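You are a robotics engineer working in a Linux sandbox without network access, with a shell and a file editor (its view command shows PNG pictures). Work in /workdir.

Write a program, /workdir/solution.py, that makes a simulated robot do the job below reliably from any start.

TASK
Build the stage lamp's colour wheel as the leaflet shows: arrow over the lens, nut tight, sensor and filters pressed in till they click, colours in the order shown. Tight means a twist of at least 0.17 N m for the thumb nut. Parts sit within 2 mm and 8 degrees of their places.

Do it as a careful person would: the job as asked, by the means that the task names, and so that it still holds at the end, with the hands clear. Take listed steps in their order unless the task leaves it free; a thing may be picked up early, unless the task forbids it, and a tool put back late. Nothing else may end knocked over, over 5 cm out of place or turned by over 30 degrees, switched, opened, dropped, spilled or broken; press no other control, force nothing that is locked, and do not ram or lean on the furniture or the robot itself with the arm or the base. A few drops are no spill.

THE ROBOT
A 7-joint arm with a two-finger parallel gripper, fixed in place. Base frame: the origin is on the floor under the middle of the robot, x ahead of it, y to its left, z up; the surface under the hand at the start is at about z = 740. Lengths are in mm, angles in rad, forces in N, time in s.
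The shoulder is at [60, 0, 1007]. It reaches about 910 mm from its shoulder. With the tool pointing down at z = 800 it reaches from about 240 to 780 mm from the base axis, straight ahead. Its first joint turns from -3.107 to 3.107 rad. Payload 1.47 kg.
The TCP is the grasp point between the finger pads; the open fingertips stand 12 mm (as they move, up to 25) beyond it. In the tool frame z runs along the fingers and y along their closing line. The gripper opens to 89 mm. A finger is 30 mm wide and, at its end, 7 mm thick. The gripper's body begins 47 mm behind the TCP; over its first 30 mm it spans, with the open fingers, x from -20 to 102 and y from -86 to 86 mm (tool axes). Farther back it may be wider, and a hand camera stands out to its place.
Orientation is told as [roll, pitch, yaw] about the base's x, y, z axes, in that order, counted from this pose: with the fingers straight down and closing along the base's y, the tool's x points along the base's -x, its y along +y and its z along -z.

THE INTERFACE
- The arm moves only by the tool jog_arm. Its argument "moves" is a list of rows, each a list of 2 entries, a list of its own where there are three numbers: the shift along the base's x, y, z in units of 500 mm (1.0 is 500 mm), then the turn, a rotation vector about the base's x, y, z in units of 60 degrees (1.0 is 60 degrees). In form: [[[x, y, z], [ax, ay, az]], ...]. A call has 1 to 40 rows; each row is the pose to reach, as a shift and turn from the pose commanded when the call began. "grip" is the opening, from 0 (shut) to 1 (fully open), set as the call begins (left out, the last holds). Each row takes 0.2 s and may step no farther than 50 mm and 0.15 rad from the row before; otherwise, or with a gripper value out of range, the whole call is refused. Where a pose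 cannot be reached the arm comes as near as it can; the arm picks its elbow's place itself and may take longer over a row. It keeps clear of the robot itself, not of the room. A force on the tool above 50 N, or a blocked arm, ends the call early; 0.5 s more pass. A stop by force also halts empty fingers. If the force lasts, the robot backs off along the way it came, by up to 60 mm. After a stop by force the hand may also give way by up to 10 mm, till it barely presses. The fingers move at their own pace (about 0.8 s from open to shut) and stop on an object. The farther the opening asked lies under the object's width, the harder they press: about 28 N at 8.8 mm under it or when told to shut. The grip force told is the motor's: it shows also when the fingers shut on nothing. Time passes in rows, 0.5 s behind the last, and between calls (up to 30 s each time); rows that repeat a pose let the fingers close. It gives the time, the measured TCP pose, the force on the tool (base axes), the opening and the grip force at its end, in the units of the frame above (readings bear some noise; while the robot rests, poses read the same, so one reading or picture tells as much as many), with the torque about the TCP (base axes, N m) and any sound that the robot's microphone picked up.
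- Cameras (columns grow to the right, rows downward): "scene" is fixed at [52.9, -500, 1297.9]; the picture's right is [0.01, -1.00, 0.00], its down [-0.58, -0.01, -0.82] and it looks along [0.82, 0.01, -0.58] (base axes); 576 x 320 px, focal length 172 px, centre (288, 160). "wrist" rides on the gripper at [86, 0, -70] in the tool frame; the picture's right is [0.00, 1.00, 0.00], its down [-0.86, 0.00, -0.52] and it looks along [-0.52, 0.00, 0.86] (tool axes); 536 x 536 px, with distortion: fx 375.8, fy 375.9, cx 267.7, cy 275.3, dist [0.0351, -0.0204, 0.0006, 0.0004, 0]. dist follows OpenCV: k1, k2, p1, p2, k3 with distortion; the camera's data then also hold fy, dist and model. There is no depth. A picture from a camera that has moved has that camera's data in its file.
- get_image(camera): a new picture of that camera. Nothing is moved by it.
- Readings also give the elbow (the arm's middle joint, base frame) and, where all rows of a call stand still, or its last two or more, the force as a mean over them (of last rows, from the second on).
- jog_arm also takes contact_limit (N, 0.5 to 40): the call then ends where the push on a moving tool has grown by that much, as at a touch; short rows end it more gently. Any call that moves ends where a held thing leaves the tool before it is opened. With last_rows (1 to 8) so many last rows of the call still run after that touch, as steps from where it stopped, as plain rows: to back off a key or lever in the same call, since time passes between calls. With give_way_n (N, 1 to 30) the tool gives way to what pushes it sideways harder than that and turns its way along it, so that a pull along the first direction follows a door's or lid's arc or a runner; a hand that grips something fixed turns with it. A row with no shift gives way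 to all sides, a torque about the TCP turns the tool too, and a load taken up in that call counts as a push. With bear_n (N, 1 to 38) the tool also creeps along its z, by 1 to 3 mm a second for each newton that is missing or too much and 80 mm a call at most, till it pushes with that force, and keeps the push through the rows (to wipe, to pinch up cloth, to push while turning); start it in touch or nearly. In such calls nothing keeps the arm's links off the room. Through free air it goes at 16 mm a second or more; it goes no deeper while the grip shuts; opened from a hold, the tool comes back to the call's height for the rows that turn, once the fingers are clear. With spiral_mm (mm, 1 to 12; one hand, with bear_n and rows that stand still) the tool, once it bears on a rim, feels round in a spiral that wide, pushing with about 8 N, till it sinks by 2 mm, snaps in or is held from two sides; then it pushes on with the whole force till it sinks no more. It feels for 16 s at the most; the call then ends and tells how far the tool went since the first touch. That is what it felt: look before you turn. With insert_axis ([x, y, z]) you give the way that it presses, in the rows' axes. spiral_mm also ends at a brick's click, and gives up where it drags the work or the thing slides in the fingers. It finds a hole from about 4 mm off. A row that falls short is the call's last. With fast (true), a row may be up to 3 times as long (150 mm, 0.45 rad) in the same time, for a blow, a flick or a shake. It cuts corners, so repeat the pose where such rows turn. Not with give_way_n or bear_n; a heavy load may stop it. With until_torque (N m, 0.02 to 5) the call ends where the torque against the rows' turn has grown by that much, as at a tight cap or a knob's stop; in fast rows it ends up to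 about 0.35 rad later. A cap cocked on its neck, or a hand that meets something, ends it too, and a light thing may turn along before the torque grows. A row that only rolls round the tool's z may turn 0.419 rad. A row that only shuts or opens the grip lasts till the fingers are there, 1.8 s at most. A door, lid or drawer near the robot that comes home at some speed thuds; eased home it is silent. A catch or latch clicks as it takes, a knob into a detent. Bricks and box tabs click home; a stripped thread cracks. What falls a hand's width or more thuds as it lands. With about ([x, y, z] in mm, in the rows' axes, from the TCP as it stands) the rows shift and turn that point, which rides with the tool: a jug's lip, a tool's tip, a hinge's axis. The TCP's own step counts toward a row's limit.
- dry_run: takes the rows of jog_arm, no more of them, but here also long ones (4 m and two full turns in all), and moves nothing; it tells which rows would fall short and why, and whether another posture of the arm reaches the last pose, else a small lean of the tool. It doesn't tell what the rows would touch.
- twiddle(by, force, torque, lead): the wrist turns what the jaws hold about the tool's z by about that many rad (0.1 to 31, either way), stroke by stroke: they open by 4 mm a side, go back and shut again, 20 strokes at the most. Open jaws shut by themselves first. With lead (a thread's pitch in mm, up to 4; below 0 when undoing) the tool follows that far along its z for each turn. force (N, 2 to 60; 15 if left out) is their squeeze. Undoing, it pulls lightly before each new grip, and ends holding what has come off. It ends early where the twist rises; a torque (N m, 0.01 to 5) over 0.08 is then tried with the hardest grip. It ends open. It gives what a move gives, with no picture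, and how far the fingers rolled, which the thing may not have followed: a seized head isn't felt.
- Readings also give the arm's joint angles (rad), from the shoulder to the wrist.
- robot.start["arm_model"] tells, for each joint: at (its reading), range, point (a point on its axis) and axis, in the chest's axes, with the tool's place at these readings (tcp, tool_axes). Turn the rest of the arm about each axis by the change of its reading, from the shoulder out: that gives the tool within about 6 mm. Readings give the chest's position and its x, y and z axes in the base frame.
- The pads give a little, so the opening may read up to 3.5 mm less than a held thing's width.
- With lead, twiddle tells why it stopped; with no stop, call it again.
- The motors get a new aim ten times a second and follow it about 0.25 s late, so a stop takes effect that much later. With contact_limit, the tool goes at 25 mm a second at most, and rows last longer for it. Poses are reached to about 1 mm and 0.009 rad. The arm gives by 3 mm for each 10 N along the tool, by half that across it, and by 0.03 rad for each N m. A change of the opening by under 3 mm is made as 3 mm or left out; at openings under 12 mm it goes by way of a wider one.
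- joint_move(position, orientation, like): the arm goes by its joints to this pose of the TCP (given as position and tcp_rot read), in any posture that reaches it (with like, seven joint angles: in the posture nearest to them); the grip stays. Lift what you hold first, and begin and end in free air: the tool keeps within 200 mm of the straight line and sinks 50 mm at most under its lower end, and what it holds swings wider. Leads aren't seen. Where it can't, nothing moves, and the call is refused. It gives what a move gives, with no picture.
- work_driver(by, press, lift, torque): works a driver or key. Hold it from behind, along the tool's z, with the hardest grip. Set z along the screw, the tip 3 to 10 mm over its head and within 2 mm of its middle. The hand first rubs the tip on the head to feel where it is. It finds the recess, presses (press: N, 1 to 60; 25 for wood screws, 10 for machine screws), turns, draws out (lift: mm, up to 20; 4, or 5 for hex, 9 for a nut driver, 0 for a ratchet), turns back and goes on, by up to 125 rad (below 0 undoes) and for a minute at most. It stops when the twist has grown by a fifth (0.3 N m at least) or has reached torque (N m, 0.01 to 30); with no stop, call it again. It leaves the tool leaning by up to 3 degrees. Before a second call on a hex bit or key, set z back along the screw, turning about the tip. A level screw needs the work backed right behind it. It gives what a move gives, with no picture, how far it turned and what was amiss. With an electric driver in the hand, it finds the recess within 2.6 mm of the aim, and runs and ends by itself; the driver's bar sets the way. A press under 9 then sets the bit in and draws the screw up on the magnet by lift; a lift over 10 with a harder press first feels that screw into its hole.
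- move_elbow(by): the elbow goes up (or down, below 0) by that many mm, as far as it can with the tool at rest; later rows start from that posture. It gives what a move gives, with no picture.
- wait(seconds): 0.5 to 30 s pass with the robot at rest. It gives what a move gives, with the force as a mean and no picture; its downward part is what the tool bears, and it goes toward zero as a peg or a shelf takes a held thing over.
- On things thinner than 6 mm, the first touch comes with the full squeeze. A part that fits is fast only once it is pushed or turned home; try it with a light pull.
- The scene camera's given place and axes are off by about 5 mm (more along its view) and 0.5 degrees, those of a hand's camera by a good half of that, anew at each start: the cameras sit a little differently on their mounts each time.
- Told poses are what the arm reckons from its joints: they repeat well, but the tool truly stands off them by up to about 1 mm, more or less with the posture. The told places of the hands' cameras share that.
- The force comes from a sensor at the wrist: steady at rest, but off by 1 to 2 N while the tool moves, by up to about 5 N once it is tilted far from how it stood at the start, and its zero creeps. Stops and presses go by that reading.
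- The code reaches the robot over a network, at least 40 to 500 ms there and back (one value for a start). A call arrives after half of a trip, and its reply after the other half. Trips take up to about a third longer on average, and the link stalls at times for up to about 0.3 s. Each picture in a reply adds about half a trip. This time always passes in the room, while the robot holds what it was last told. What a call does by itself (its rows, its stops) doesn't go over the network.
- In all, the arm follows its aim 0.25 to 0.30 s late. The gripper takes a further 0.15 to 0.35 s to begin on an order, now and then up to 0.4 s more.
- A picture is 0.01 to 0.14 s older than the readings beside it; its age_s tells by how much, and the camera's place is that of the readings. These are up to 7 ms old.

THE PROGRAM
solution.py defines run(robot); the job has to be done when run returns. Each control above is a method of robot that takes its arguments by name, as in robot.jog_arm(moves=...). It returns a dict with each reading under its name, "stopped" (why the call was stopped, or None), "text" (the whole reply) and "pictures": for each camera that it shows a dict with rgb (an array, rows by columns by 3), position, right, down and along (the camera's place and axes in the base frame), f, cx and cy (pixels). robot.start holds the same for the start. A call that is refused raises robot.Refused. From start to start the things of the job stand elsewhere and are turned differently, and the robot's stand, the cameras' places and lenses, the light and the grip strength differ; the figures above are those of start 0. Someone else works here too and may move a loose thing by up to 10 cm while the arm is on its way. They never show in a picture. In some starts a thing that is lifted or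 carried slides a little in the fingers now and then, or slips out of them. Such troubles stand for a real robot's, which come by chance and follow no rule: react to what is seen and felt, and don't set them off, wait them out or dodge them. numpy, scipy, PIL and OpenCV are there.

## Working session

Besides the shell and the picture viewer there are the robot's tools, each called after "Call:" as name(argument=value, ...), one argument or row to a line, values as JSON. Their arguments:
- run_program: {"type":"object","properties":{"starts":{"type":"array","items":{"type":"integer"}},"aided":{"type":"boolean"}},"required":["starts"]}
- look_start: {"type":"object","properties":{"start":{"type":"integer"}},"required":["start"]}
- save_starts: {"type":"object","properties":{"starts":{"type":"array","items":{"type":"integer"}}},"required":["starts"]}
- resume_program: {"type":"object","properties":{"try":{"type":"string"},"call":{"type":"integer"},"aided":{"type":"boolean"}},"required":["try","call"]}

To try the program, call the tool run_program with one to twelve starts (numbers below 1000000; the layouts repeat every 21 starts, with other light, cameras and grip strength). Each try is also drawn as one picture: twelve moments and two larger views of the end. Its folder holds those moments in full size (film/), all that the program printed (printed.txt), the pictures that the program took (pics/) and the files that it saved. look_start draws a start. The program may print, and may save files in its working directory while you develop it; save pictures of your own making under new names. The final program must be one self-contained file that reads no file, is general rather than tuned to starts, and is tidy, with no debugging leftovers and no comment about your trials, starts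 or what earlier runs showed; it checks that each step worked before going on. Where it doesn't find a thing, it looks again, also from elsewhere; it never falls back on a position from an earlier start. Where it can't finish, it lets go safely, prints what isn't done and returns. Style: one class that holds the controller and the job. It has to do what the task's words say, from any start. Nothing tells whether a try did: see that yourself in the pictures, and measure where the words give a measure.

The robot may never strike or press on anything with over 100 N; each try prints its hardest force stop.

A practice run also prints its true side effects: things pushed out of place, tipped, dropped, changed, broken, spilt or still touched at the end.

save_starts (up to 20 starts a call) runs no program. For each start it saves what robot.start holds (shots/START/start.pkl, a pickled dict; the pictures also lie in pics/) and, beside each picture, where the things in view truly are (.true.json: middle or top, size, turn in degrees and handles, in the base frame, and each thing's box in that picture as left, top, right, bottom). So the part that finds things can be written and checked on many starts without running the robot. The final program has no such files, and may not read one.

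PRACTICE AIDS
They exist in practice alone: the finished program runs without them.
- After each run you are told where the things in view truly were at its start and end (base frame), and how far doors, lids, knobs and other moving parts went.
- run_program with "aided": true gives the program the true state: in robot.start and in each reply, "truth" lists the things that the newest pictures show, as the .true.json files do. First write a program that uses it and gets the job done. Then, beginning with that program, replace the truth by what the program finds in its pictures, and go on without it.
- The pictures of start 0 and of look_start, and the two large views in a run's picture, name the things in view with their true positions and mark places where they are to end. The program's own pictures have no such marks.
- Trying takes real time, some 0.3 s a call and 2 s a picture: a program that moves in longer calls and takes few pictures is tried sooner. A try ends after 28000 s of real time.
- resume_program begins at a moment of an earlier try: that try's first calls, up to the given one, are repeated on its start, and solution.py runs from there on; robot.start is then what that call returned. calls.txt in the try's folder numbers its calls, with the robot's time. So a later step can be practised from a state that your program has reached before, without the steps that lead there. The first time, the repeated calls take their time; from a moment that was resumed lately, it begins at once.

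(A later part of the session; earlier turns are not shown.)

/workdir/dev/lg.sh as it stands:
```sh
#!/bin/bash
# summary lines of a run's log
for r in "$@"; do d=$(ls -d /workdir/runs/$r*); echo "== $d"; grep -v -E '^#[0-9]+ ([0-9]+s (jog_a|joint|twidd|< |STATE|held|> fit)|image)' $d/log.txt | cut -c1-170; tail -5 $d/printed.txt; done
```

Call:
run_program(
  starts=[0,1,3,4],
  aided=true,
)

```text
start 0: the program ran to its end; ended at 841 s after 388 calls; force stops 0; side effects: none; picture: runs/016_start0/film.png
truly, at the start (base frame, mm): motor plate middle [600.0, 182.0, 786.0], turned -179.0 degrees; lens barrel middle [772.0, 163.0, 755.0], turned 72.0 degrees; wheel disc middle [740.0, 519.0, 749.0], turned -4.0 degrees; clamp collar middle [650.0, 48.0, 744.0], turned 165.0 degrees; wheel sensor middle [473.0, 42.0, 747.0], turned 113.0 degrees; thumb nut middle [528.0, 543.0, 747.0], turned -38.0 degrees; red filter middle [732.0, 13.0, 747.0], turned 169.0 degrees; orange filter middle [612.0, 321.0, 747.0], turned -62.0 degrees; yellow filter middle [629.0, -212.0, 747.0], turned -154.0 degrees; green filter middle [481.0, 323.0, 747.0], turned -147.0 degrees; blue filter middle [530.0, 21.0, 747.0], turned 33.0 degrees; purple filter middle [561.0, -56.0, 747.0], turned -173.0 degrees; pink filter middle [568.0, 424.0, 747.0], turned 7.0 degrees
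truly, at the end (base frame, mm): motor plate middle [600.0, 183.0, 786.0], turned -179.0 degrees; lens barrel middle [615.0, 141.0, 764.0], turned 154.0 degrees; wheel disc middle [613.0, 193.0, 804.0], turned -179.0 degrees; clamp collar middle [614.0, 193.0, 817.0], turned -176.0 degrees; wheel sensor middle [521.0, 191.0, 776.0], turned -178.0 degrees; thumb nut middle [613.0, 193.0, 829.0], turned -81.0 degrees; red filter middle [581.0, 153.0, 802.0], turned 131.0 degrees; orange filter middle [562.0, 183.0, 802.0], turned -9.0 degrees; yellow filter middle [568.0, 218.0, 802.0], turned -73.0 degrees; green filter middle [594.0, 242.0, 802.0], turned -166.0 degrees; teal filter middle [630.0, 243.0, 802.0], turned -106.0 degrees; blue filter middle [658.0, 221.0, 802.0], turned -25.0 degrees; purple filter middle [665.0, 186.0, 802.0], turned -82.0 degrees; pink filter middle [648.0, 154.0, 802.0], turned 9.0 degrees; leaflet middle [914.0, 115.0, 873.0], turned -91.0 degrees
the fingers missed the nut

start 1: the program ran to its end; ended at 703 s after 380 calls; force stops 0; side effects: none; picture: runs/016_start1/film.png
truly, at the start (base frame, mm): motor plate middle [632.0, 5.0, 786.0], turned -80.0 degrees; lens barrel middle [708.0, 181.0, 755.0], turned 93.0 degrees; wheel disc middle [824.0, 368.0, 749.0], turned 114.0 degrees; clamp collar middle [465.0, 12.0, 744.0], turned -25.0 degrees; wheel sensor middle [783.0, -224.0, 747.0], turned -64.0 degrees; red filter middle [521.0, -288.0, 747.0], turned -128.0 degrees; yellow filter middle [767.0, -48.0, 747.0], turned -117.0 degrees; blue filter middle [644.0, -214.0, 747.0], turned 38.0 degrees; purple filter middle [486.0, 76.0, 747.0], turned -177.0 degrees
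truly, at the end (base frame, mm): motor plate middle [632.0, 5.0, 786.0], turned -80.0 degrees; lens barrel middle [672.0, 26.0, 764.0], turned 83.0 degrees; wheel disc middle [620.0, 17.0, 804.0], turned -81.0 degrees; clamp collar middle [621.0, 17.0, 817.0], turned -15.0 degrees; wheel sensor middle [636.0, -74.0, 776.0], turned -81.0 degrees; thumb nut middle [620.0, 17.0, 829.0], turned -105.0 degrees; red filter middle [665.0, -9.0, 802.0], turned -40.0 degrees; orange filter middle [637.0, -32.0, 802.0], turned -151.0 degrees; yellow filter middle [601.0, -31.0, 802.0], turned -89.0 degrees; green filter middle [575.0, -8.0, 802.0], turned -73.0 degrees; teal filter middle [569.0, 27.0, 802.0], turned -17.0 degrees; blue filter middle [587.0, 58.0, 802.0], turned 97.0 degrees; purple filter middle [621.0, 69.0, 802.0], turned 172.0 degrees; pink filter middle [654.0, 57.0, 802.0], turned 116.0 degrees; leaflet middle [909.0, 10.0, 873.0], turned -90.0 degrees
the disc slipped out of the fingers

start 3: the program ran to its end; ended at 741 s after 355 calls; force stops 0; side effects: none; picture: runs/016_start3/film.png
truly, at the start (base frame, mm): motor plate middle [399.0, 64.0, 786.0], turned -53.0 degrees; lens barrel middle [555.0, 104.0, 755.0], turned -10.0 degrees; wheel disc middle [590.0, 525.0, 749.0], turned -84.0 degrees; clamp collar middle [531.0, -242.0, 744.0], turned 68.0 degrees; wheel sensor middle [637.0, -110.0, 747.0], turned 37.0 degrees; thumb nut middle [552.0, 339.0, 747.0], turned 79.0 degrees; red filter middle [709.0, 92.0, 747.0], turned 109.0 degrees; orange filter middle [629.0, 141.0, 747.0], turned -108.0 degrees; yellow filter middle [379.0, -108.0, 747.0], turned -65.0 degrees; green filter middle [543.0,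 275.0, 747.0], turned 169.0 degrees; teal filter middle [575.0, 185.0, 747.0], turned 68.0 degrees; blue filter middle [626.0, -31.0, 747.0], turned 150.0 degrees; purple filter middle [692.0, -1.0, 747.0], turned -147.0 degrees; pink filter middle [757.0, 241.0, 747.0], turned -83.0 degrees
truly, at the end (base frame, mm): motor plate middle [398.0, 64.0, 786.0], turned -54.0 degrees; lens barrel middle [424.0, 100.0, 764.0], turned 18.0 degrees; wheel disc middle [382.0, 69.0, 804.0], turned -54.0 degrees; clamp collar middle [383.0, 69.0, 817.0], turned 116.0 degrees; wheel sensor middle [437.0, -5.0, 776.0], turned -54.0 degrees; thumb nut middle [382.0, 69.0, 829.0], turned 44.0 degrees; red filter middle [434.0, 66.0, 802.0], turned -168.0 degrees; orange filter middle [420.0, 33.0, 802.0], turned -71.0 degrees; yellow filter middle [388.0, 17.0, 802.0], turned -38.0 degrees; green filter middle [353.0, 26.0, 802.0], turned 105.0 degrees; teal filter middle [332.0, 55.0, 802.0], turned -27.0 degrees; blue filter middle [334.0, 90.0, 802.0], turned -145.0 degrees; purple filter middle [359.0, 116.0, 802.0], turned -120.0 degrees; pink filter middle [394.0, 120.0, 802.0], turned -118.0 degrees

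start 4: the program ran to its end; ended at 822 s after 404 calls; force stops 0; side effects: none; picture: runs/016_start4/film.png
truly, at the start (base frame, mm): motor plate middle [463.0, 188.0, 786.0], turned 64.0 degrees; lens barrel middle [565.0, 5.0, 755.0], turned -9.0 degrees; wheel disc middle [727.0, 466.0, 749.0], turned -45.0 degrees; clamp collar middle [623.0, 131.0, 744.0], turned 63.0 degrees; wheel sensor middle [559.0, -94.0, 747.0], turned 4.0 degrees; thumb nut middle [481.0, 392.0, 747.0], turned -103.0 degrees; red filter middle [777.0, -193.0, 747.0], turned -16.0 degrees; orange filter middle [658.0, 186.0, 747.0], turned -143.0 degrees; yellow filter middle [392.0, -44.0, 747.0], turned -48.0 degrees; green filter middle [434.0, 421.0, 747.0], turned 88.0 degrees; teal filter middle [738.0, 212.0, 747.0], turned 11.0 degrees; blue filter middle [760.0, -137.0, 747.0], turned 91.0 degrees; purple filter middle [712.0, -30.0, 747.0], turned -151.0 degrees; pink filter middle [418.0, 505.0, 747.0], turned -40.0 degrees
truly, at the end (base frame, mm): motor plate middle [463.0, 187.0, 786.0], turned 64.0 degrees; lens barrel middle [419.0, 193.0, 764.0], turned -38.0 degrees; wheel disc middle [467.0, 170.0, 804.0], turned 65.0 degrees; clamp collar middle [467.0, 171.0, 817.0], turned 76.0 degrees; wheel sensor middle [506.0, 254.0, 776.0], turned 64.0 degrees; thumb nut middle [466.0, 171.0, 829.0], turned -131.0 degrees; red filter middle [445.0, 217.0, 802.0], turned 10.0 degrees; orange filter middle [480.0, 220.0, 802.0], turned -178.0 degrees; yellow filter middle [509.0, 200.0, 802.0], turned -93.0 degrees; green filter middle [518.0, 165.0, 802.0], turned 123.0 degrees; teal filter middle [503.0, 133.0, 802.0], turned 17.0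 degrees; blue filter middle [471.0, 118.0, 802.0], turned 106.0 degrees; purple filter middle [436.0, 128.0, 802.0], turned 173.0 degrees; pink filter middle [416.0, 157.0, 802.0], turned 14.0 degrees; leaflet middle [896.0, 112.0, 873.0], turned -86.0 degrees
the fingers missed the barrel
```

```bash
cd /workdir; for d in runs/01[6-9]*; do echo $d $(ls -l --time-style=full-iso $d/v*.pkl | awk '{print $7}' | sed -n '1p;$p'); grep -E 'MISHAP|SLID|spiral |press ' $d/log.txt | cut -c1-200; done
```

```text
runs/016_start0 05:03:49.409310702 05:19:43.140174422
#98 207s press sensor 26.0 0.7527597358821367 snap [-4.8  -1.63  0.  ] [-1.4 -1.6 25.5]
#155 311s MISHAP the fingers missed the nut
#197 536s press green 19.5 -0.23441211960471264 snap [-3.85 -1.75  0.  ] [-2.5 -1.4 18.4]
#219 572s press yellow 19.5 -0.013308815724258238 snap [-3.52 -1.62  0.  ] [-2.3 -0.2 18.6]
#243 611s press orange 26.0 -0.029251971495682483 snap [-5.1  -2.22  0.  ] [-3.8 -1.1 25.1]
#271 656s press red 32.5 -0.24358488881841822 snap [-7.4  -2.38  0.  ] [-3.7 -3.1 30.2]
#296 697s press pink 32.5 -0.21330765060338308 snap [-7.79 -2.02  0.  ] [-5.  -1.2 31.7]
#319 733s press purple 19.5 0.08668254185135993 snap [-3.83 -1.31  0.  ] [-2.7 -0.9 18.6]
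#344 771s press blue 19.5 -4.3719389054786006e-05 snap [-3.76 -1.45  0.  ] [-2.3 -0.5 18. ]
#383 834s press teal 32.5 -0.5133567349276973 snap [-7.02 -2.99  0.  ] [-4.  -2.1 31.7]
runs/016_start1 05:03:49.326128791 05:18:19.473743557
#91 158s press sensor 26.0 0.27059120898138644 snap [-5.8   0.97  0.  ] [-3.4  0.7 25.5]
#103 176s MISHAP the disc slipped out of the fingers
#134 232s spiral [-0.07 -0.68  6.  ] None
#137 234s SLID [-0.42  0.02  5.5  -0.36 -0.29  1.74] 0.7467532467532467
#199 474s press green 26.0 -0.395468020526323 snap [-6.56  0.42  0.  ] [-3.3  1.1 26.4]
#225 508s press yellow 32.5 -0.9034428957709224 snap [-8.41  0.41  0.  ] [-4.5 -2.  32.1]
#251 540s press orange 26.0 -0.512498810823331 snap [-6.07  0.14  0.  ] [-3.3 -0.1 25.7]
#275 572s press red 26.0 -0.9648434340367658 snap [-6.58 -0.28  0.  ] [-2.6  0.6 23.4]
#298 602s press pink 26.0 -0.14044064815584534 snap [-6.54 -0.68  0.  ] [-5.9 -1.7 27. ]
#323 632s press purple 26.0 -0.3125534150880185 snap [-6.28 -0.64  0.  ] [-3.7 -0.6 25.9]
#349 664s press blue 26.0 -0.48227733534906747 snap [-6.33 -0.83  0.  ] [-2.8 -0.2 24.6]
#375 698s press teal 19.5 -0.1685247017991287 snap [-3.85 -0.11  0.  ] [-2.4  0.5 20.1]
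runs/016_start3 05:03:49.359287033 05:18:42.020241080
#77 160s press sensor 26.0 0.487301972210048 snap [-5.7  -0.37  0.  ] [-3.6 -0.8 26.1]
#100 197s SLID [ 0.67  0.28 -1.2   0.2  -0.11 -0.07] 0.996969696969697
#164 451s press green 32.5 -1.1434247283764307 snap [-7.39 -0.72  0.  ] [-3.8 -4.3 34.5]
#191 489s press yellow 19.5 -0.578785407669784 snap [-3.87 -0.35  0.  ] [-0.7  1.4 19.2]
#216 527s press orange 26.0 -0.37881021245493685 snap [-5.6  -0.21  0.  ] [-2.4 -1.3 25.9]
#240 563s press red 26.0 -0.2788441167054998 snap [-5.66 -1.05  0.  ] [-3.2 -1.  25.6]
#273 618s press pink 19.5 -0.4788704594426463 snap [-3.57 -1.58  0.  ] [-2.3 -1.6 17.5]
#299 658s press purple 32.5 -0.3789023524984714 snap [-6.6  -2.69  0.  ] [-2.6 -2.3 33.3]
#324 696s press blue 26.0 -0.2656371643146258 snap [-5.18 -1.91  0.  ] [-2.8 -1.5 25.8]
#350 735s press teal 26.0 -0.07896007784961512 snap [-5.42 -0.53  0.  ] [-2.1 -2.2 25.8]
runs/016_start4 05:03:48.908088847 05:21:05.628152226
#30 78s MISHAP the fingers missed the barrel
#49 106s spiral [-1.24 -0.12 -0.3 ] None
#94 182s spiral [-0.2  -0.05  1.4 ] None
#104 198s press sensor 32.5 0.8705575477411003 snap [-6.01 -3.71  0.  ] [-0.2 -2.1 32.1]
#130 240s SLID [ 0.12  0.35 -1.21  0.31 -0.12  0.36] 0.8670694864048338
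#168 304s spiral [-0.1  -0.32  6.1 ] None
#197 494s press green 19.5 0.17928281703632365 snap [-3.91 -1.51  0.  ] [-2.4 -0.9 18.6]
#223 534s press yellow 26.0 -0.004152312417090798 snap [-5.23 -2.19  0.  ] [-4.4 -1.8 25.5]
#243 566s spiral [-0.52 -0.46  1.2 ] None
#253 583s press orange 32.5 -0.020756744085588252 snap [-6.56 -3.23  0.  ] [-3.8 -2.  33.2]
#286 646s spiral [-0.83 -0.06  2.4 ] None
#294 660s press red 26.0 0.3958086778231973 snap [-5.27 -2.57  0.  ] [-3.3 -1.6 25.1]
#322 699s press pink 32.5 0.29578435119515234 snap [-7.45 -2.68  0.  ] [-2.4 -2.5 31.5]
#349 740s press purple 32.5 0.3957487030692164 snap [-7.14 -2.01  0.  ] [-3.4 -0.4 31.9]
#373 778s press blue 19.5 0.3957160236913069 snap [-3.71 -1.02  0.  ] [-2.  -0.5 18.2]
#399 815s press teal 26.0 0.19568048110716063 snap [-5.38 -1.67  0.  ] [-1.9  0.7 24.9]
```

```bash
cd /workdir; ls runs/016_start1 | grep -v pkl; ls runs/016_start1/film | head -30; cat > dev/cut.sh <<'E'
#!/bin/bash
# cut.sh run from to
awk -v a=$2 -v b=$3 '{n=substr($1,2)+0; if(n>=a&&n<=b)print}' $(ls -d /workdir/runs/$1*)/log.txt | sed -E "s/stopped in row ([0-9]+): ([^;{]{0,45})[^{]*(\{.stopped[^}]*\})?/STOP\1 \2/; s/'contact_limit'/lim/; s/jog_a/j/" | cut -c1-${4:-200}
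E
chmod +x dev/cut.sh; dev/cut.sh 016_start1 94 140
```

```text
calls.txt
film
film.png
log.txt
pics
printed.txt
solution.py
00_0s.png
01_37s.png
02_67s.png
03_94s.png
04_122s.png
05_154s.png
06_185s.png
07_237s.png
08_345s.png
09_491s.png
10_573s.png
11_703s.png
#94 162s j2 {'grip': 0.8} p[634.3, -73.9, 891.1] r[0.003, 0.007, 1.733] F[0.8, 0.2, 0.3] gap 71.0/0.1 q[-0.   0.4 -0.1  1.7  0.1  1.   1.2]   
#95 image
#95 162s check sensor [-0.05 -0.3   0.    0.  ] 0.925
#95 162s STATE sensor
#95 162s < fit None
#95 162s > fit disc
#95 162s > bring_near disc
#96 168s j19 {'grip': 0.55} p[787.9, 354.5, 832.7] r[-0.002, 0.705, -2.758] F[1.1, 0.3, -2.0] gap 48.8/0.0 q[ 0.4  1.   0.1  1.2 -0.3  0.2  0.3]   
#97 image
#97 168s locate disc [821.98 368.6  739.58   1.98] 0.7419354838709677
#98 170s j2  p[814.9, 365.5, 792.2] r[0.0, 0.703, -2.735] F[0.9, 0.6, -2.0] gap 48.8/0.1 q[ 0.4  1.2  0.1  0.9 -0.3  0.3  0.2]   
#99 172s j5 {lim: 5} p[815.1, 365.7, 773.6] r[0.0, 0.705, -2.735] F[1.1, 0.3, -1.5] gap 48.8/0.0 q[ 0.4  1.3  0.1  0.9 -0.3  0.3  0.3]   
#100 173s j1 {'grip': 0.25} p[815.0, 365.9, 773.5] r[0.0, 0.705, -2.73] F[1.5, 0.2, -1.4] gap 32.0/23.3 q[ 0.4  1.3  0.1  0.9 -0.3  0.3  0.2]   
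#100 173s held [-16.29   0.    30.68]
#101 174s j1  p[814.6, 365.1, 792.8] r[0.0, 0.703, -2.731] F[1.1, 0.6, -3.3] gap 32.0/24.3 q[ 0.4  1.2  0.1  0.9 -0.3  0.3  0.2]   
#101 174s > set_down
#102 175s j1  p[814.6, 365.1, 804.9] r[0.0, 0.703, -2.731] F[1.5, 0.6, -3.2] gap 32.0/23.9 q[ 0.4  1.2  0.1  0.9 -0.3  0.3  0.2]   
#103 176s j8  p[654.6, 339.0, 805.4] r[-0.003, 0.701, -2.632] F[1.2, 0.6, -2.3] gap 22.8/0.1 q[ 0.5  0.7 -0.1  1.9 -0.4 -0.2  0.4] STOP5 the held thing left the tool 
#103 176s MISHAP the disc slipped out of the fingers
#103 176s > recover disc
#104 178s j2 {'grip': 1.0} p[654.4, 339.0, 890.1] r[-0.003, 0.703, -2.63] F[1.0, 0.8, -1.5] gap 88.8/0.1 q[ 0.4  0.5  0.1  1.9 -0.4  0.   0.3]   
#105 180s j3 {'grip': 1.0} p[617.3, 270.2, 999.4] r[0.0, 0.601, -2.688] F[0.8, 0.4, -1.2] gap 88.8/0.0 q[ 0.1  0.1  0.4  2.  -0.1  0.4  0.1]   
#106 image
#106 180s < recover None
#106 180s > fit disc
#106 180s > bring_near disc
#107 185s j5 {'grip': 0.55} p[743.6, 351.6, 842.2] r[-0.002, 0.304, -2.689] F[0.7, 0.2, -0.8] gap 48.8/0.0 q[ 0.3  1.   0.2  0.9 -0.3  0.9  0.1]   
#108 image
#108 185s locate disc [757.72 359.14 739.58   2.03] 0.7871287128712872
#109 187s j2  p[756.4, 358.4, 791.3] r[-0.002, 0.3, -2.681] F[0.6, 0.2, -0.5] gap 48.8/0.1 q[ 0.4  1.2  0.2  0.8 -0.3  0.9  0.1]   
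#110 189s j5 {lim: 5} p[756.7, 358.5, 773.5] r[-0.002, 0.3, -2.681] F[0.8, 0.1, -0.8] gap 48.8/0.0 q[ 0.4  1.2  0.2  0.8 -0.3  0.9  0.1]   
#111 190s j1 {'grip': 0.25} p[756.6, 358.2, 772.4] r[-0.002, 0.3, -2.681] F[0.4, 0.0, -0.7] gap 32.0/24.4 q[ 0.4  1.2  0.2  0.8 -0.3  0.9  0.1]   
#111 190s held [-8.34 -0.   31.77]
#112 191s j1  p[756.8, 358.4, 792.9] r[-0.002, 0.3, -2.681] F[0.7, -0.1, -1.8] gap 32.0/24.1 q[ 0.4  1.2  0.2  0.8 -0.3  0.9  0.1]   
#112 191s > set_down
#113 192s j1  p[757.1, 358.4, 803.9] r[-0.002, 0.3, -2.681] F[0.6, 0.3, -1.7] gap 32.0/24.5 q[ 0.4  1.2  0.2  0.8 -0.3  0.9  0.1]   
#114 194s j6  p[508.5, 338.5, 804.4] r[-0.004, 0.302, -2.492] F[0.5, 0.2, -1.9] gap 32.0/24.1 q[ 0.3  0.4  0.3  2.1 -0.3  0.3  0.2]   
#115 195s j1  p[508.9, 339.2, 792.1] r[-0.002, 0.302, -2.492] F[0.5, 0.2, -2.2] gap 32.0/23.6 q[ 0.3  0.4  0.3  2.1 -0.4  0.3  0.3]   
#116 198s j13 {lim: 3} p[509.5, 338.9, 772.9] r[-0.002, 0.302, -2.492] F[0.7, 0.7, -0.9] gap 32.0/23.2 q[ 0.4  0.5  0.2  2.1 -0.4  0.2  0.3] STOP13 the force on the tool changed by as much as w 
#116 198s set down [ 0.6  -0.19  0.5 ]
#117 199s j1 {'grip': 0.55} p[509.5, 338.9, 772.9] r[-0.002, 0.302, -2.492] F[0.7, 0.4, -0.7] gap 47.9/0.0 q[ 0.4  0.5  0.2  2.1 -0.4  0.2  0.3]   
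#118 200s j2  p[497.6, 330.6, 840.3] r[-0.002, 0.302, -2.49] F[0.3, 0.2, -0.8] gap 47.9/0.1 q[ 0.3  0.3  0.4  2.2 -0.3  0.4  0.2]   
#118 200s < set_down None
#118 200s < bring_near None
#119 203s j9 {'grip': 0.55} p[510.6, 340.3, 841.1] r[0.002, -0.002, -1.62] F[0.4, 0.1, -0.1] gap 47.9/0.1 q[ 0.2  0.5  0.5  1.8 -0.3  0.9 -0.7]   
#120 image
#120 203s locate disc [510.69 340.12 739.58   2.22] 0.8068965517241379
#121 204s j2  p[511.2, 340.1, 788.0] r[0.002, -0.003, -1.621] F[0.5, 0.0, -0.2] gap 47.9/0.0 q[ 0.2  0.6  0.5  1.8 -0.4  0.8 -0.6]   
#122 206s j5 {lim: 5} p[510.7, 339.7, 770.3] r[0.002, -0.002, -1.621] F[0.7, 0.4, -0.3] gap 47.9/0.1 q[ 0.2  0.6  0.5  1.8 -0.4  0.8 -0.6]   
#123 207s j1 {'grip': 0.25} p[510.6, 339.8, 770.1] r[0.002, -0.002, -1.621] F[-0.1, -0.7, 1.7] gap 31.7/25.1 q[ 0.2  0.6  0.5  1.8 -0.4  0.8 -0.6]   
#123 207s held [ 0.39  0.   30.52]
#124 208s j1  p[510.5, 339.8, 790.5] r[0.002, -0.002, -1.621] F[0.7, 0.0, -1.8] gap 31.7/25.3 q[ 0.2  0.6  0.5  1.8 -0.4  0.8 -0.6]   
#125 212s j20  p[628.7, 161.8, 887.0] r[-0.002, -0.002, 1.972] F[0.3, 0.0, -1.8] gap 31.7/25.2 q[ 0.3  0.5 -0.   1.6  0.   1.   1.4]   
#126 214s j7  p[669.4, 99.5, 919.4] r[0.002, 0.0, 1.03] F[0.5, 0.3, -1.5] gap 31.7/25.4 q[ 0.3  0.6 -0.2  1.4  0.1  1.2  2.2]   
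#127 image
#127 214s in hand [-0.2  -0.12] 0.7
#127 214s base [619.26  17.64 739.58   4.87] 0.6258503401360545
#128 216s j3  p[619.0, 18.6, 919.4] r[0.0, 0.0, 1.028] F[0.4, 0.5, -1.8] gap 31.7/25.4 q[ 0.3  0.3 -0.3  1.7  0.1  1.1  2.1]   
#129 217s j2  p[619.1, 18.1, 865.8] r[0.0, 0.0, 1.028] F[0.2, 0.1, -1.6] gap 31.7/25.4 q[ 0.3  0.4 -0.3  1.8  0.1  0.9  2.1]   
#130 221s j20 {lim: 3} p[619.3, 17.9, 836.2] r[0.002, 0.0, 1.028] F[0.7, 0.1, -1.6] gap 31.7/25.3 q[ 0.3  0.5 -0.3  1.8  0.1  0.9  2. ]   
#131 223s j10 {lim: 3} p[619.8, 17.8, 831.8] r[0.0, 0.0, 1.028] F[0.9, -0.1, 0.1] gap 31.7/25.8 q[ 0.3  0.5 -0.3  1.8  0.2  0.9  2. ] STOP6 the force on the tool changed by as much as w 
#131 223s touch disc [0.53 0.02 6.5 ]
#132 225s j7 {lim: 6} p[619.9, 17.6, 831.5] r[0.002, 0.0, 1.028] F[0.5, 0.1, 0.4] gap 31.7/25.3 q[ 0.3  0.5 -0.3  1.8  0.2  0.9  2. ] STOP4 the force on the tool changed by as much as w 
#132 225s touch disc [ 0.63 -0.18  6.2 ]
#133 231s j5 {'bear_n': 6, 'spiral_mm': 3} p[619.0, 17.2, 831.3] r[-0.005, -0.002, 1.024] F[1.3, 0.6, 0.5] gap 31.7/25.8 q[ 0.3  0.5 -0.3  1.8  0.2  0.8  2. ] STOP5 it sank and bears again, or is held
#134 232s j1  p[619.2, 17.1, 831.3] r[0.002, -0.002, 1.024] F[1.1, 0.3, 0.2] gap 31.7/25.4 q[ 0.3  0.5 -0.3  1.8  0.2  0.9  2. ]   
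#134 232s spiral [-0.07 -0.68  6.  ] None
#135 233s j2  p[619.2, 17.4, 919.9] r[0.003, -0.002, 1.024] F[0.6, 0.1, -1.6] gap 31.7/24.9 q[ 0.3  0.4 -0.3  1.7  0.1  1.1  2.1]   
#136 234s j3  p[669.3, 98.7, 920.6] r[0.004, -0.002, 1.023] F[0.5, -0.2, -1.3] gap 31.7/25.3 q[ 0.3  0.6 -0.2  1.4  0.1  1.2  2.2]   
#137 image
#137 234s in hand [ 0.32 -0.08] 0.15
#137 234s SLID [-0.42  0.02  5.5  -0.36 -0.29  1.74] 0.7467532467532467
#137 234s base [619.2   17.83 739.58   4.87] 0.6363636363636364
#138 236s j3  p[618.9, 18.0, 925.7] r[0.002, 0.0, 1.044] F[0.4, 0.5, -1.5] gap 31.7/26.0 q[ 0.3  0.3 -0.3  1.7  0.1  1.1  2.1]   
#139 236s j2  p[619.1, 17.6, 871.8] r[0.0, 0.0, 1.042] F[0.4, 0.2, -1.5] gap 31.7/25.1 q[ 0.3  0.4 -0.3  1.8  0.1  0.9  2. ]   
#140 241s j20 {lim: 3} p[619.2, 17.7, 842.1] r[0.002, 0.0, 1.042] F[0.6, 0.1, -1.7] gap 31.7/25.4 q[ 0.3  0.4 -0.3  1.8  0.1  0.9  2. ]   
```

```bash
cd /workdir && dev/lg.sh 016_start4 | grep -E 'in hand|base|touch|spiral|check|SLID' | cut -c1-100 | head -70; grep -B1 'STATE prep' runs/016_start4/log.txt | cut -c1-200
```

```text
#42 95s in hand [-1.25  0.47] 1.0
#42 95s base [466.63 170.76 739.48   1.12] 0.9109311740890689
#46 101s touch barrel [-0.64  0.08  6.6 ]
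#47 102s touch barrel [-0.64 -0.12  6.6 ]
#49 106s spiral [-1.24 -0.12 -0.3 ] None
#52 109s check barrel [-0.54 -0.46  0.   -0.  ] 0.9463087248322147
#86 169s in hand [-1.21  0.3 ] 0.87
#86 169s base [466.18 171.16 739.48   1.12] 0.8878504672897196
#91 176s touch sensor [0.2  0.05 8.7 ]
#92 178s touch sensor [ 0.2  -0.65  8.1 ]
#94 182s spiral [-0.2  -0.05  1.4 ] None
#108 202s check sensor [-0.05 -0.46  0.   -0.  ] 1.0
#130 240s in hand [-0.18  0.04] 0.48
#130 240s SLID [ 0.12  0.35 -1.21  0.31 -0.12  0.36] 0.8670694864048338
#130 240s base [466.53 171.2  739.48   1.12] 0.70561017929439
#136 253s touch disc [ 0.34 -0.19  0.91]
#139 255s check disc [ 0.06 -0.92  0.   -0.  ] 0.7419354838709677
#148 269s in hand [-0.96  0.43] 0.98
#148 269s base [467.05 170.46 794.68   1.12] 0.8276762402088773
#151 276s touch collar [ 0.19 -0.55 -0.4 ]
#154 279s check collar [ 1.17 -0.51  0.   -0.  ] 0.9333333333333333
#162 289s in hand [-0.58  0.44] 0.81
#162 289s base [467.06 170.4  794.68   1.12] 0.8040712468193384
#165 294s touch nut [-0.3  -0.22  8.5 ]
#166 295s touch nut [-0.3  -0.32  8.3 ]
#168 304s spiral [-0.1  -0.32  6.1 ] None
#176 464s check nut [ 0.06 -0.55  0.   -0.  ] 0.9104477611940298
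#187 478s in hand [0.15 0.38] 0.94
#187 478s base [466.93 170.93 794.68   1.12] 0.884375
#190 483s touch green [-0.12 -0.28  1.3 ]
#201 498s check green [ 0.24 -0.72 -0.    0.  ] 0.9682539682539683
#210 512s in hand [-0.67  0.47] 0.81
#210 512s base [466.57 170.23 794.68   1.12] 0.8765822784810127
#215 520s touch yellow [-0.48  0.68  1.2 ]
#227 538s check yellow [-0.11  0.19  0.   -0.  ] 0.8174603174603174
#237 552s in hand [-0.76  0.36] 0.94
#237 552s base [466.97 170.4  794.68   1.12] 0.9505208333333334
#240 557s touch orange [ 0.08 -0.86  3.1 ]
#241 558s touch orange [ 0.28 -0.96  3.  ]
#243 566s spiral [-0.52 -0.46  1.2 ] None
#257 587s check orange [ 0.54 -0.23  0.   -0.  ] 0.6984126984126984
#279 620s in hand [-0.86  0.41] 0.97
#279 620s base [467.57 169.92 794.68   1.12] 0.9423963133640553
#283 626s touch red [0.67 0.14 2.7 ]
#284 628s touch red [0.27 0.24 2.6 ]
#286 646s spiral [-0.83 -0.06  2.4 ] None
#298 664s check red [-2.  -0.5  0.  -0. ] 0.9365079365079365
#307 676s in hand [-1.09  0.33] 0.82
#307 676s base [467.04 170.48 794.68   1.12] 0.8366445916114791
#311 682s touch pink [-0.15 -0.06  1.2 ]
#326 703s check pink [-0.14 -0.55  0.    0.  ] 0.9206349206349206
#334 716s in hand [-0.8   0.44] 0.96
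#334 716s base [466.58 170.15 794.68   1.13] 0.8113207547169812
#338 723s touch purple [-1.22 -0.1   1.3 ]
#353 744s check purple [ 0.03 -0.48  0.   -0.  ] 0.9126984126984127
#361 757s in hand [-0.85  0.43] 0.95
#361 757s base [466.71 170.04 794.68   1.13] 0.8236775818639799
#365 765s touch blue [-0.51  0.17  1.11]
#377 782s check blue [-0.53 -0.28  0.   -0.  ] 0.8571428571428571
#385 793s in hand [-0.09  0.29] 0.95
#385 793s base [466.6  170.07 794.68   1.13] 0.8853211009174312
#389 800s touch teal [-0.23  0.45  1.4 ]
#403 820s check teal [ 0.09 -0.12  0.   -0.  ] 0.9841269841269841
#22 image
#22 52s STATE prep
```

```bash
cd /workdir && cat mk.sh && wc -l src/*.py dev/*.py && cat src/a_head.py
```

```text
#!/bin/bash
# mk.sh            -> final program ; mk.sh exp.py -> with logging and the given run()
cd /workdir; cat src/*.py > solution.py
if [ -n "$1" ]; then cat dev/devtail.py "$1" >> solution.py; fi
python3 -m py_compile solution.py && rm -rf __pycache__
  187 src/a_head.py
  308 src/b_vision.py
  196 src/c_arm.py
  115 src/d_see.py
  135 src/e_hand.py
  222 src/f_job.py
    4 src/z_run.py
   60 dev/base.py
   47 dev/devtail.py
    7 dev/e1.py
   11 dev/e2.py
    4 dev/e3.py
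    3 dev/full.py
   16 dev/kin.py
   16 dev/lib.py
   11 dev/mont.py
   38 dev/t1.py
   17 dev/t2.py
   27 dev/t3.py
   17 dev/t4.py
    7 dev/t5.py
   29 dev/t6.py
   38 dev/t7.py
   83 dev/vis.py
    7 dev/vm.py
 1605 total
"""Builds the stage lamp's colour wheel in the leaflet's order.

Lens barrel, sensor, disc, collar, thumb nut, then the eight filters. All parts are found with
the wrist camera. A pose on the table is (x, y, z of the underside, yaw). The plate's own frame
has its origin under the motor shaft, x towards the sensor socket and y towards the lens ring;
the disc's frame has its y along the arrow. Units are mm, rad and N.
"""
from types import SimpleNamespace

import cv2
import numpy as np
from scipy import fft
from scipy.spatial.transform import Rotation

PI = np.pi
UP = np.array([0.0, 0.0, 1.0])
TOOL_DOWN = np.diag([-1.0, 1.0, -1.0])


# ---------------------------------------------------------------- geometry

def turn(vector):
    return cv2.Rodrigues(np.asarray(vector, float))[0]


def turn_of(matrix):
    return Rotation.from_matrix(matrix).as_rotvec()


def wrap(angle):
    return (angle + PI) % (2 * PI) - PI


def heading(angle):
    return np.array([np.cos(angle), np.sin(angle), 0.0])


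def tool(yaw, lean=0.0):
    """Tool axes with the camera towards yaw + pi; a lean swings the fingertips to that side."""
    return turn(UP * yaw) @ turn([0, lean, 0]) @ TOOL_DOWN


def tip_length(gap):
    """How far the fingertips stand beyond the TCP at this opening."""
    return np.sqrt(49.0 ** 2 - (gap / 2 - 11) ** 2) - 23.9


def carry(points, pose):
    """Points of a part's own frame in the base frame."""
    return np.asarray(points, float) @ turn(UP * pose[3]).T + pose[:3]


# ---------------------------------------------------------------- the parts' shapes
# An outline has one row per edge point: place, outward normal, and +1 / -1 where the outside
# is known to be lighter / darker than the inside (0: either).

def circle(radius, z, x=0.0, y=0.0, sign=0, step=2.0):
    a = np.linspace(0, 2 * PI, max(12, int(2 * PI * radius / step)), endpoint=False)
    c, s, one = np.cos(a), np.sin(a), np.ones(len(a))
    return np.c_[x + radius * c, y + radius * s, z * one, c, s, 0 * one, sign * one]


def polygon(corners, z, sign=0, step=2.0, inset=2.0):
    rows = []
    for a, b in zip(np.array(corners, float), np.roll(corners, -1, axis=0)):
        length = np.linalg.norm(b - a)
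        along = (b - a) / length
        for d in np.linspace(inset, length - inset, max(2, int(length / step))):
            rows.append([*(a + d * along), z, along[1], -along[0], 0, sign])
    return np.array(rows)


def box(x0, x1, y0, y1, z, **options):
    return polygon([(x1, y0), (x1, y1), (x0, y1), (x0, y0)], z, **options)


PLATE_TOP, RING_TOP, SOCKET_TOP, FLANGE_TOP, SHAFT_TOP = 9.0, 17.7, 20.4, 55.2, 92.0
LENS_Y, SOCKET_X = 52.0, 92.0
DISC_TOP, HUB_TOP, HOLE_CIRCLE, HOLE_RADIUS = 4.0, 18.0, 52.0, 13.2
SENSOR_LENGTH = 54.0

# Clockwise from the arrow as the leaflet shows it from above, and the leaflet's order of fitting.
WHEEL = ["red", "orange", "yellow", "green", "teal", "blue", "purple", "pink"]
FITTING_ORDER = ["green", "yellow", "orange", "red", "pink", "purple", "blue", "teal"]
HUES = dict(red=0, orange=29, yellow=49, green=131, teal=183, blue=219, purple=265, pink=330)
HOLES = {name: HOLE_CIRCLE * heading(PI / 2 - (k + 1) * 2 * PI / 9) for k, name in enumerate(WHEEL)}

# Radius, bore radius and height of the round parts.
ROUND = dict(barrel=(17.0, 12.85, 30.0), collar=(14.0, 5.5, 9.0), nut=(11.9, 3.2, 15.0),
             filter=(14.5, 10.9, 14.0))

RING = np.vstack([circle(21.5, RING_TOP, 0, LENS_Y, -1), circle(17.4, RING_TOP, 0, LENS_Y, 1)])
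SOCKET = box(SOCKET_X - 10.5, SOCKET_X + 10.5, -13.5, 13.5, SOCKET_TOP, sign=-1)
MOTOR = box(-20.8, 20.8, -20.8, 20.8, 46.4, sign=-1, inset=3)
PLATE_RIM = box(-85, 112, -60, 80, PLATE_TOP, sign=1, step=5)
OUTLINES = {name: np.vstack([circle(r - 0.45, h, step=1.5), circle(bore, h, step=1.0)])
            for name, (r, bore, h) in ROUND.items()}
PLATE_MARKS = np.vstack([RING, SOCKET, MOTOR])
DISC_FACE = np.vstack([circle(70.8, DISC_TOP, step=3), circle(8.85, DISC_TOP, 0, HOLE_CIRCLE, step=3),
                       polygon([(0, 39), (-6.9, 27), (6.9, 27)], DISC_TOP + 0.8, sign=1, step=1)])
OUTLINES["plate"] = np.vstack([PLATE_MARKS, PLATE_RIM])
OUTLINES["disc"] = np.vstack(
    [DISC_FACE, circle(4.4, HUB_TOP, sign=1, step=1), circle(2.75, HUB_TOP, 0, -10.5, sign=1, step=1)]
    + [circle(HOLE_RADIUS, DISC_TOP, x, y, sign=1, step=3) for x, y, _ in HOLES.values()])
OUTLINES["sensor"] = np.vstack([box(-26.7, -7, -9.8, 9.8, 14.0), box(-6.8, 26.7, -8.8, 8.8, 12.6)])

OUTLINES["upright"] = box(-5.7, 5.7, -8.7, 8.7, SENSOR_LENGTH - 0.2, step=0.7)

# The lower edges, which show only on the side that faces the camera.
SIDES = {name: circle(r - 0.3, DISC_TOP if name == "filter" else 0.3, step=1) for name, (r, _, _) in ROUND.items()}
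SIDES["upright"] = np.vstack([box(-5.9, 5.9, -8.9, 8.9, 20.3, step=0.7), box(-6.8, 6.8, -9.8, 9.8, 0.3, step=1)])

# Points that enclose each part.
HULLS = {name: np.vstack([circle(r, z, step=8) for z in (0, h)])[:, :3] for name, (r, _, h) in ROUND.items()}
HULLS["disc"] = np.vstack([circle(r, z, step=10) for r, z in ((71, 0), (50, 0), (30, 0), (16, HUB_TOP))])[:, :3]
HULLS["sensor"] = np.vstack([box(-27, 27, -10, 10, z, step=8, inset=0) for z in (0, 14)])[:, :3]
HULLS["upright"] = np.vstack([box(-7, 7, -10, 10, z, step=8, inset=0) for z in (0, 27, 54)])[:, :3]

CAMERA_PLACE = np.array([86.2, 0.0, -69.4])
CAMERA_AXES = np.array([[0.0, -0.8559, -0.5172], [1.0, 0.0, 0.0], [0.0, -0.5172, 0.8559]])
LEAFLET_HALF, LEAFLET_HEIGHT, LEAFLET_LEAN = 210.0, 270.0, 0.5


# Height of the fingertips over a round part's underside when it is gripped.
GRIP_HEIGHTS = dict(barrel=19.0, collar=2.0, nut=6.0, filter=6.0, disc=DISC_TOP + 2.5)
LEANS = (0.0, 0.3, 0.5, 0.7, 0.85, 1.0)


def make_grip(point, width, yaw, lean=0.0):
    """A grip in a part's frame: where the fingertips go, what they span, and how the tool stands."""
    return SimpleNamespace(point=np.array(point, float), width=width, yaw=yaw, lean=lean, opening=width + 16)


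def grip_pose(pose, grip):
    """The tool's place and axes for a grip on a part at this pose."""
    axes = tool(pose[3] + grip.yaw, grip.lean)
    behind = min(15.0, 2.5 / max(np.tan(grip.lean), 0.01))
    corner = carry(grip.point, pose) + heading(pose[3] + grip.yaw) * behind
    return corner - axes @ [-15, 0, tip_length(grip.width)], axes


def grips_on(shape, leans):
    """All the grips that suit a shape."""
    if shape == "sensor":
        return [make_grip((x, 0, 2.0), width, yaw + side, lean) for lean in leans for side in (0, PI)
                for x, width, yaw in ((11, 18.0, 0), (0, SENSOR_LENGTH, PI / 2))]
    if shape == "upright":
        return [make_grip((0, 0, 32), width, yaw + side) for side in (0, PI) for width, yaw in ((18.0, 0), (12.0, PI / 2))]
    width, height = 2 * ROUND[shape][0] if shape in ROUND else 32.0, GRIP_HEIGHTS[shape]
    lowest = DISC_TOP + 1.5 if shape == "disc" else 1.5
    return [make_grip((0, 0, max(height - 2.5, lowest) if lean else height), width, yaw, lean)
            for lean in leans for yaw in np.radians(np.arange(0, 360, 10))]


def hand_points(gap):
    """Points on the fingers, the gripper's body, the camera and the wrist, in the tool frame."""
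    tip, half = tip_length(gap), gap / 2
    fingers = [(half, tip), (half + 7.5, tip), (half + 11, tip - 12), (half + 12, tip - 27),
               (half + 14, tip - 42), (half + 30, tip - 55), (half + 42, tip - 62)]
    points = [(x, side * y, z) for x in (-15, -7.5, 0, 7.5, 15) for side in (-1, 1) for y, z in fingers]
    points += [(x, y, z) for w, z in ((20, -47), (30, -90)) for x in (-w, 0, w) for y in range(-56, 57, 14)]
    points += [(x, y, z) for x, z in ((72, -47), (88, -54), (103, -63), (115, -90), (55, -90))
               for y in (-24, -12, 0, 12, 24)]
    points += [(50 * np.cos(a), 50 * np.sin(a), z) for a in np.arange(12) * PI / 6 for z in range(-290, -120, 40)]
    return np.array(points, float)


MOTOR_BODY = np.vstack([box(-22, 22, -22, 22, z, inset=0, step=30) for z in (PLATE_TOP, 46.4)])
SURVEY = [(azimuth, 520, 335, 0.6) for azimuth in (-0.55, -0.07, 0.41, 0.89)]


class Mishap(Exception):
    """A step did not go as planned."""


def hover(place, axes):
    """From where the camera sees what the fingers are to take at a place."""
    return place + UP * 25 - axes[:, 2] * 45


# The lying sensor is taken with the hand far over its green end, so that it can be tipped up.
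TIPPING_GRIP = make_grip((10, 0, 1.5), 18.0, 0.0, 0.96)
# The standing sensor's origin and axes in the lying sensor's frame; its green end lies 2 degrees low.
STANDING_ORIGIN = np.array([-27.0, 0.0, 7.8])
STANDING_AXES = turn([0, np.radians(2), 0]) @ np.array([[0.0, 0, 1], [0, -1, 0], [1, 0, 0]])
STEPS = ["barrel", "sensor", "disc", "collar", "nut", *FITTING_ORDER]
TIGHT, TIGHT_ENOUGH = 0.25, 0.2
```

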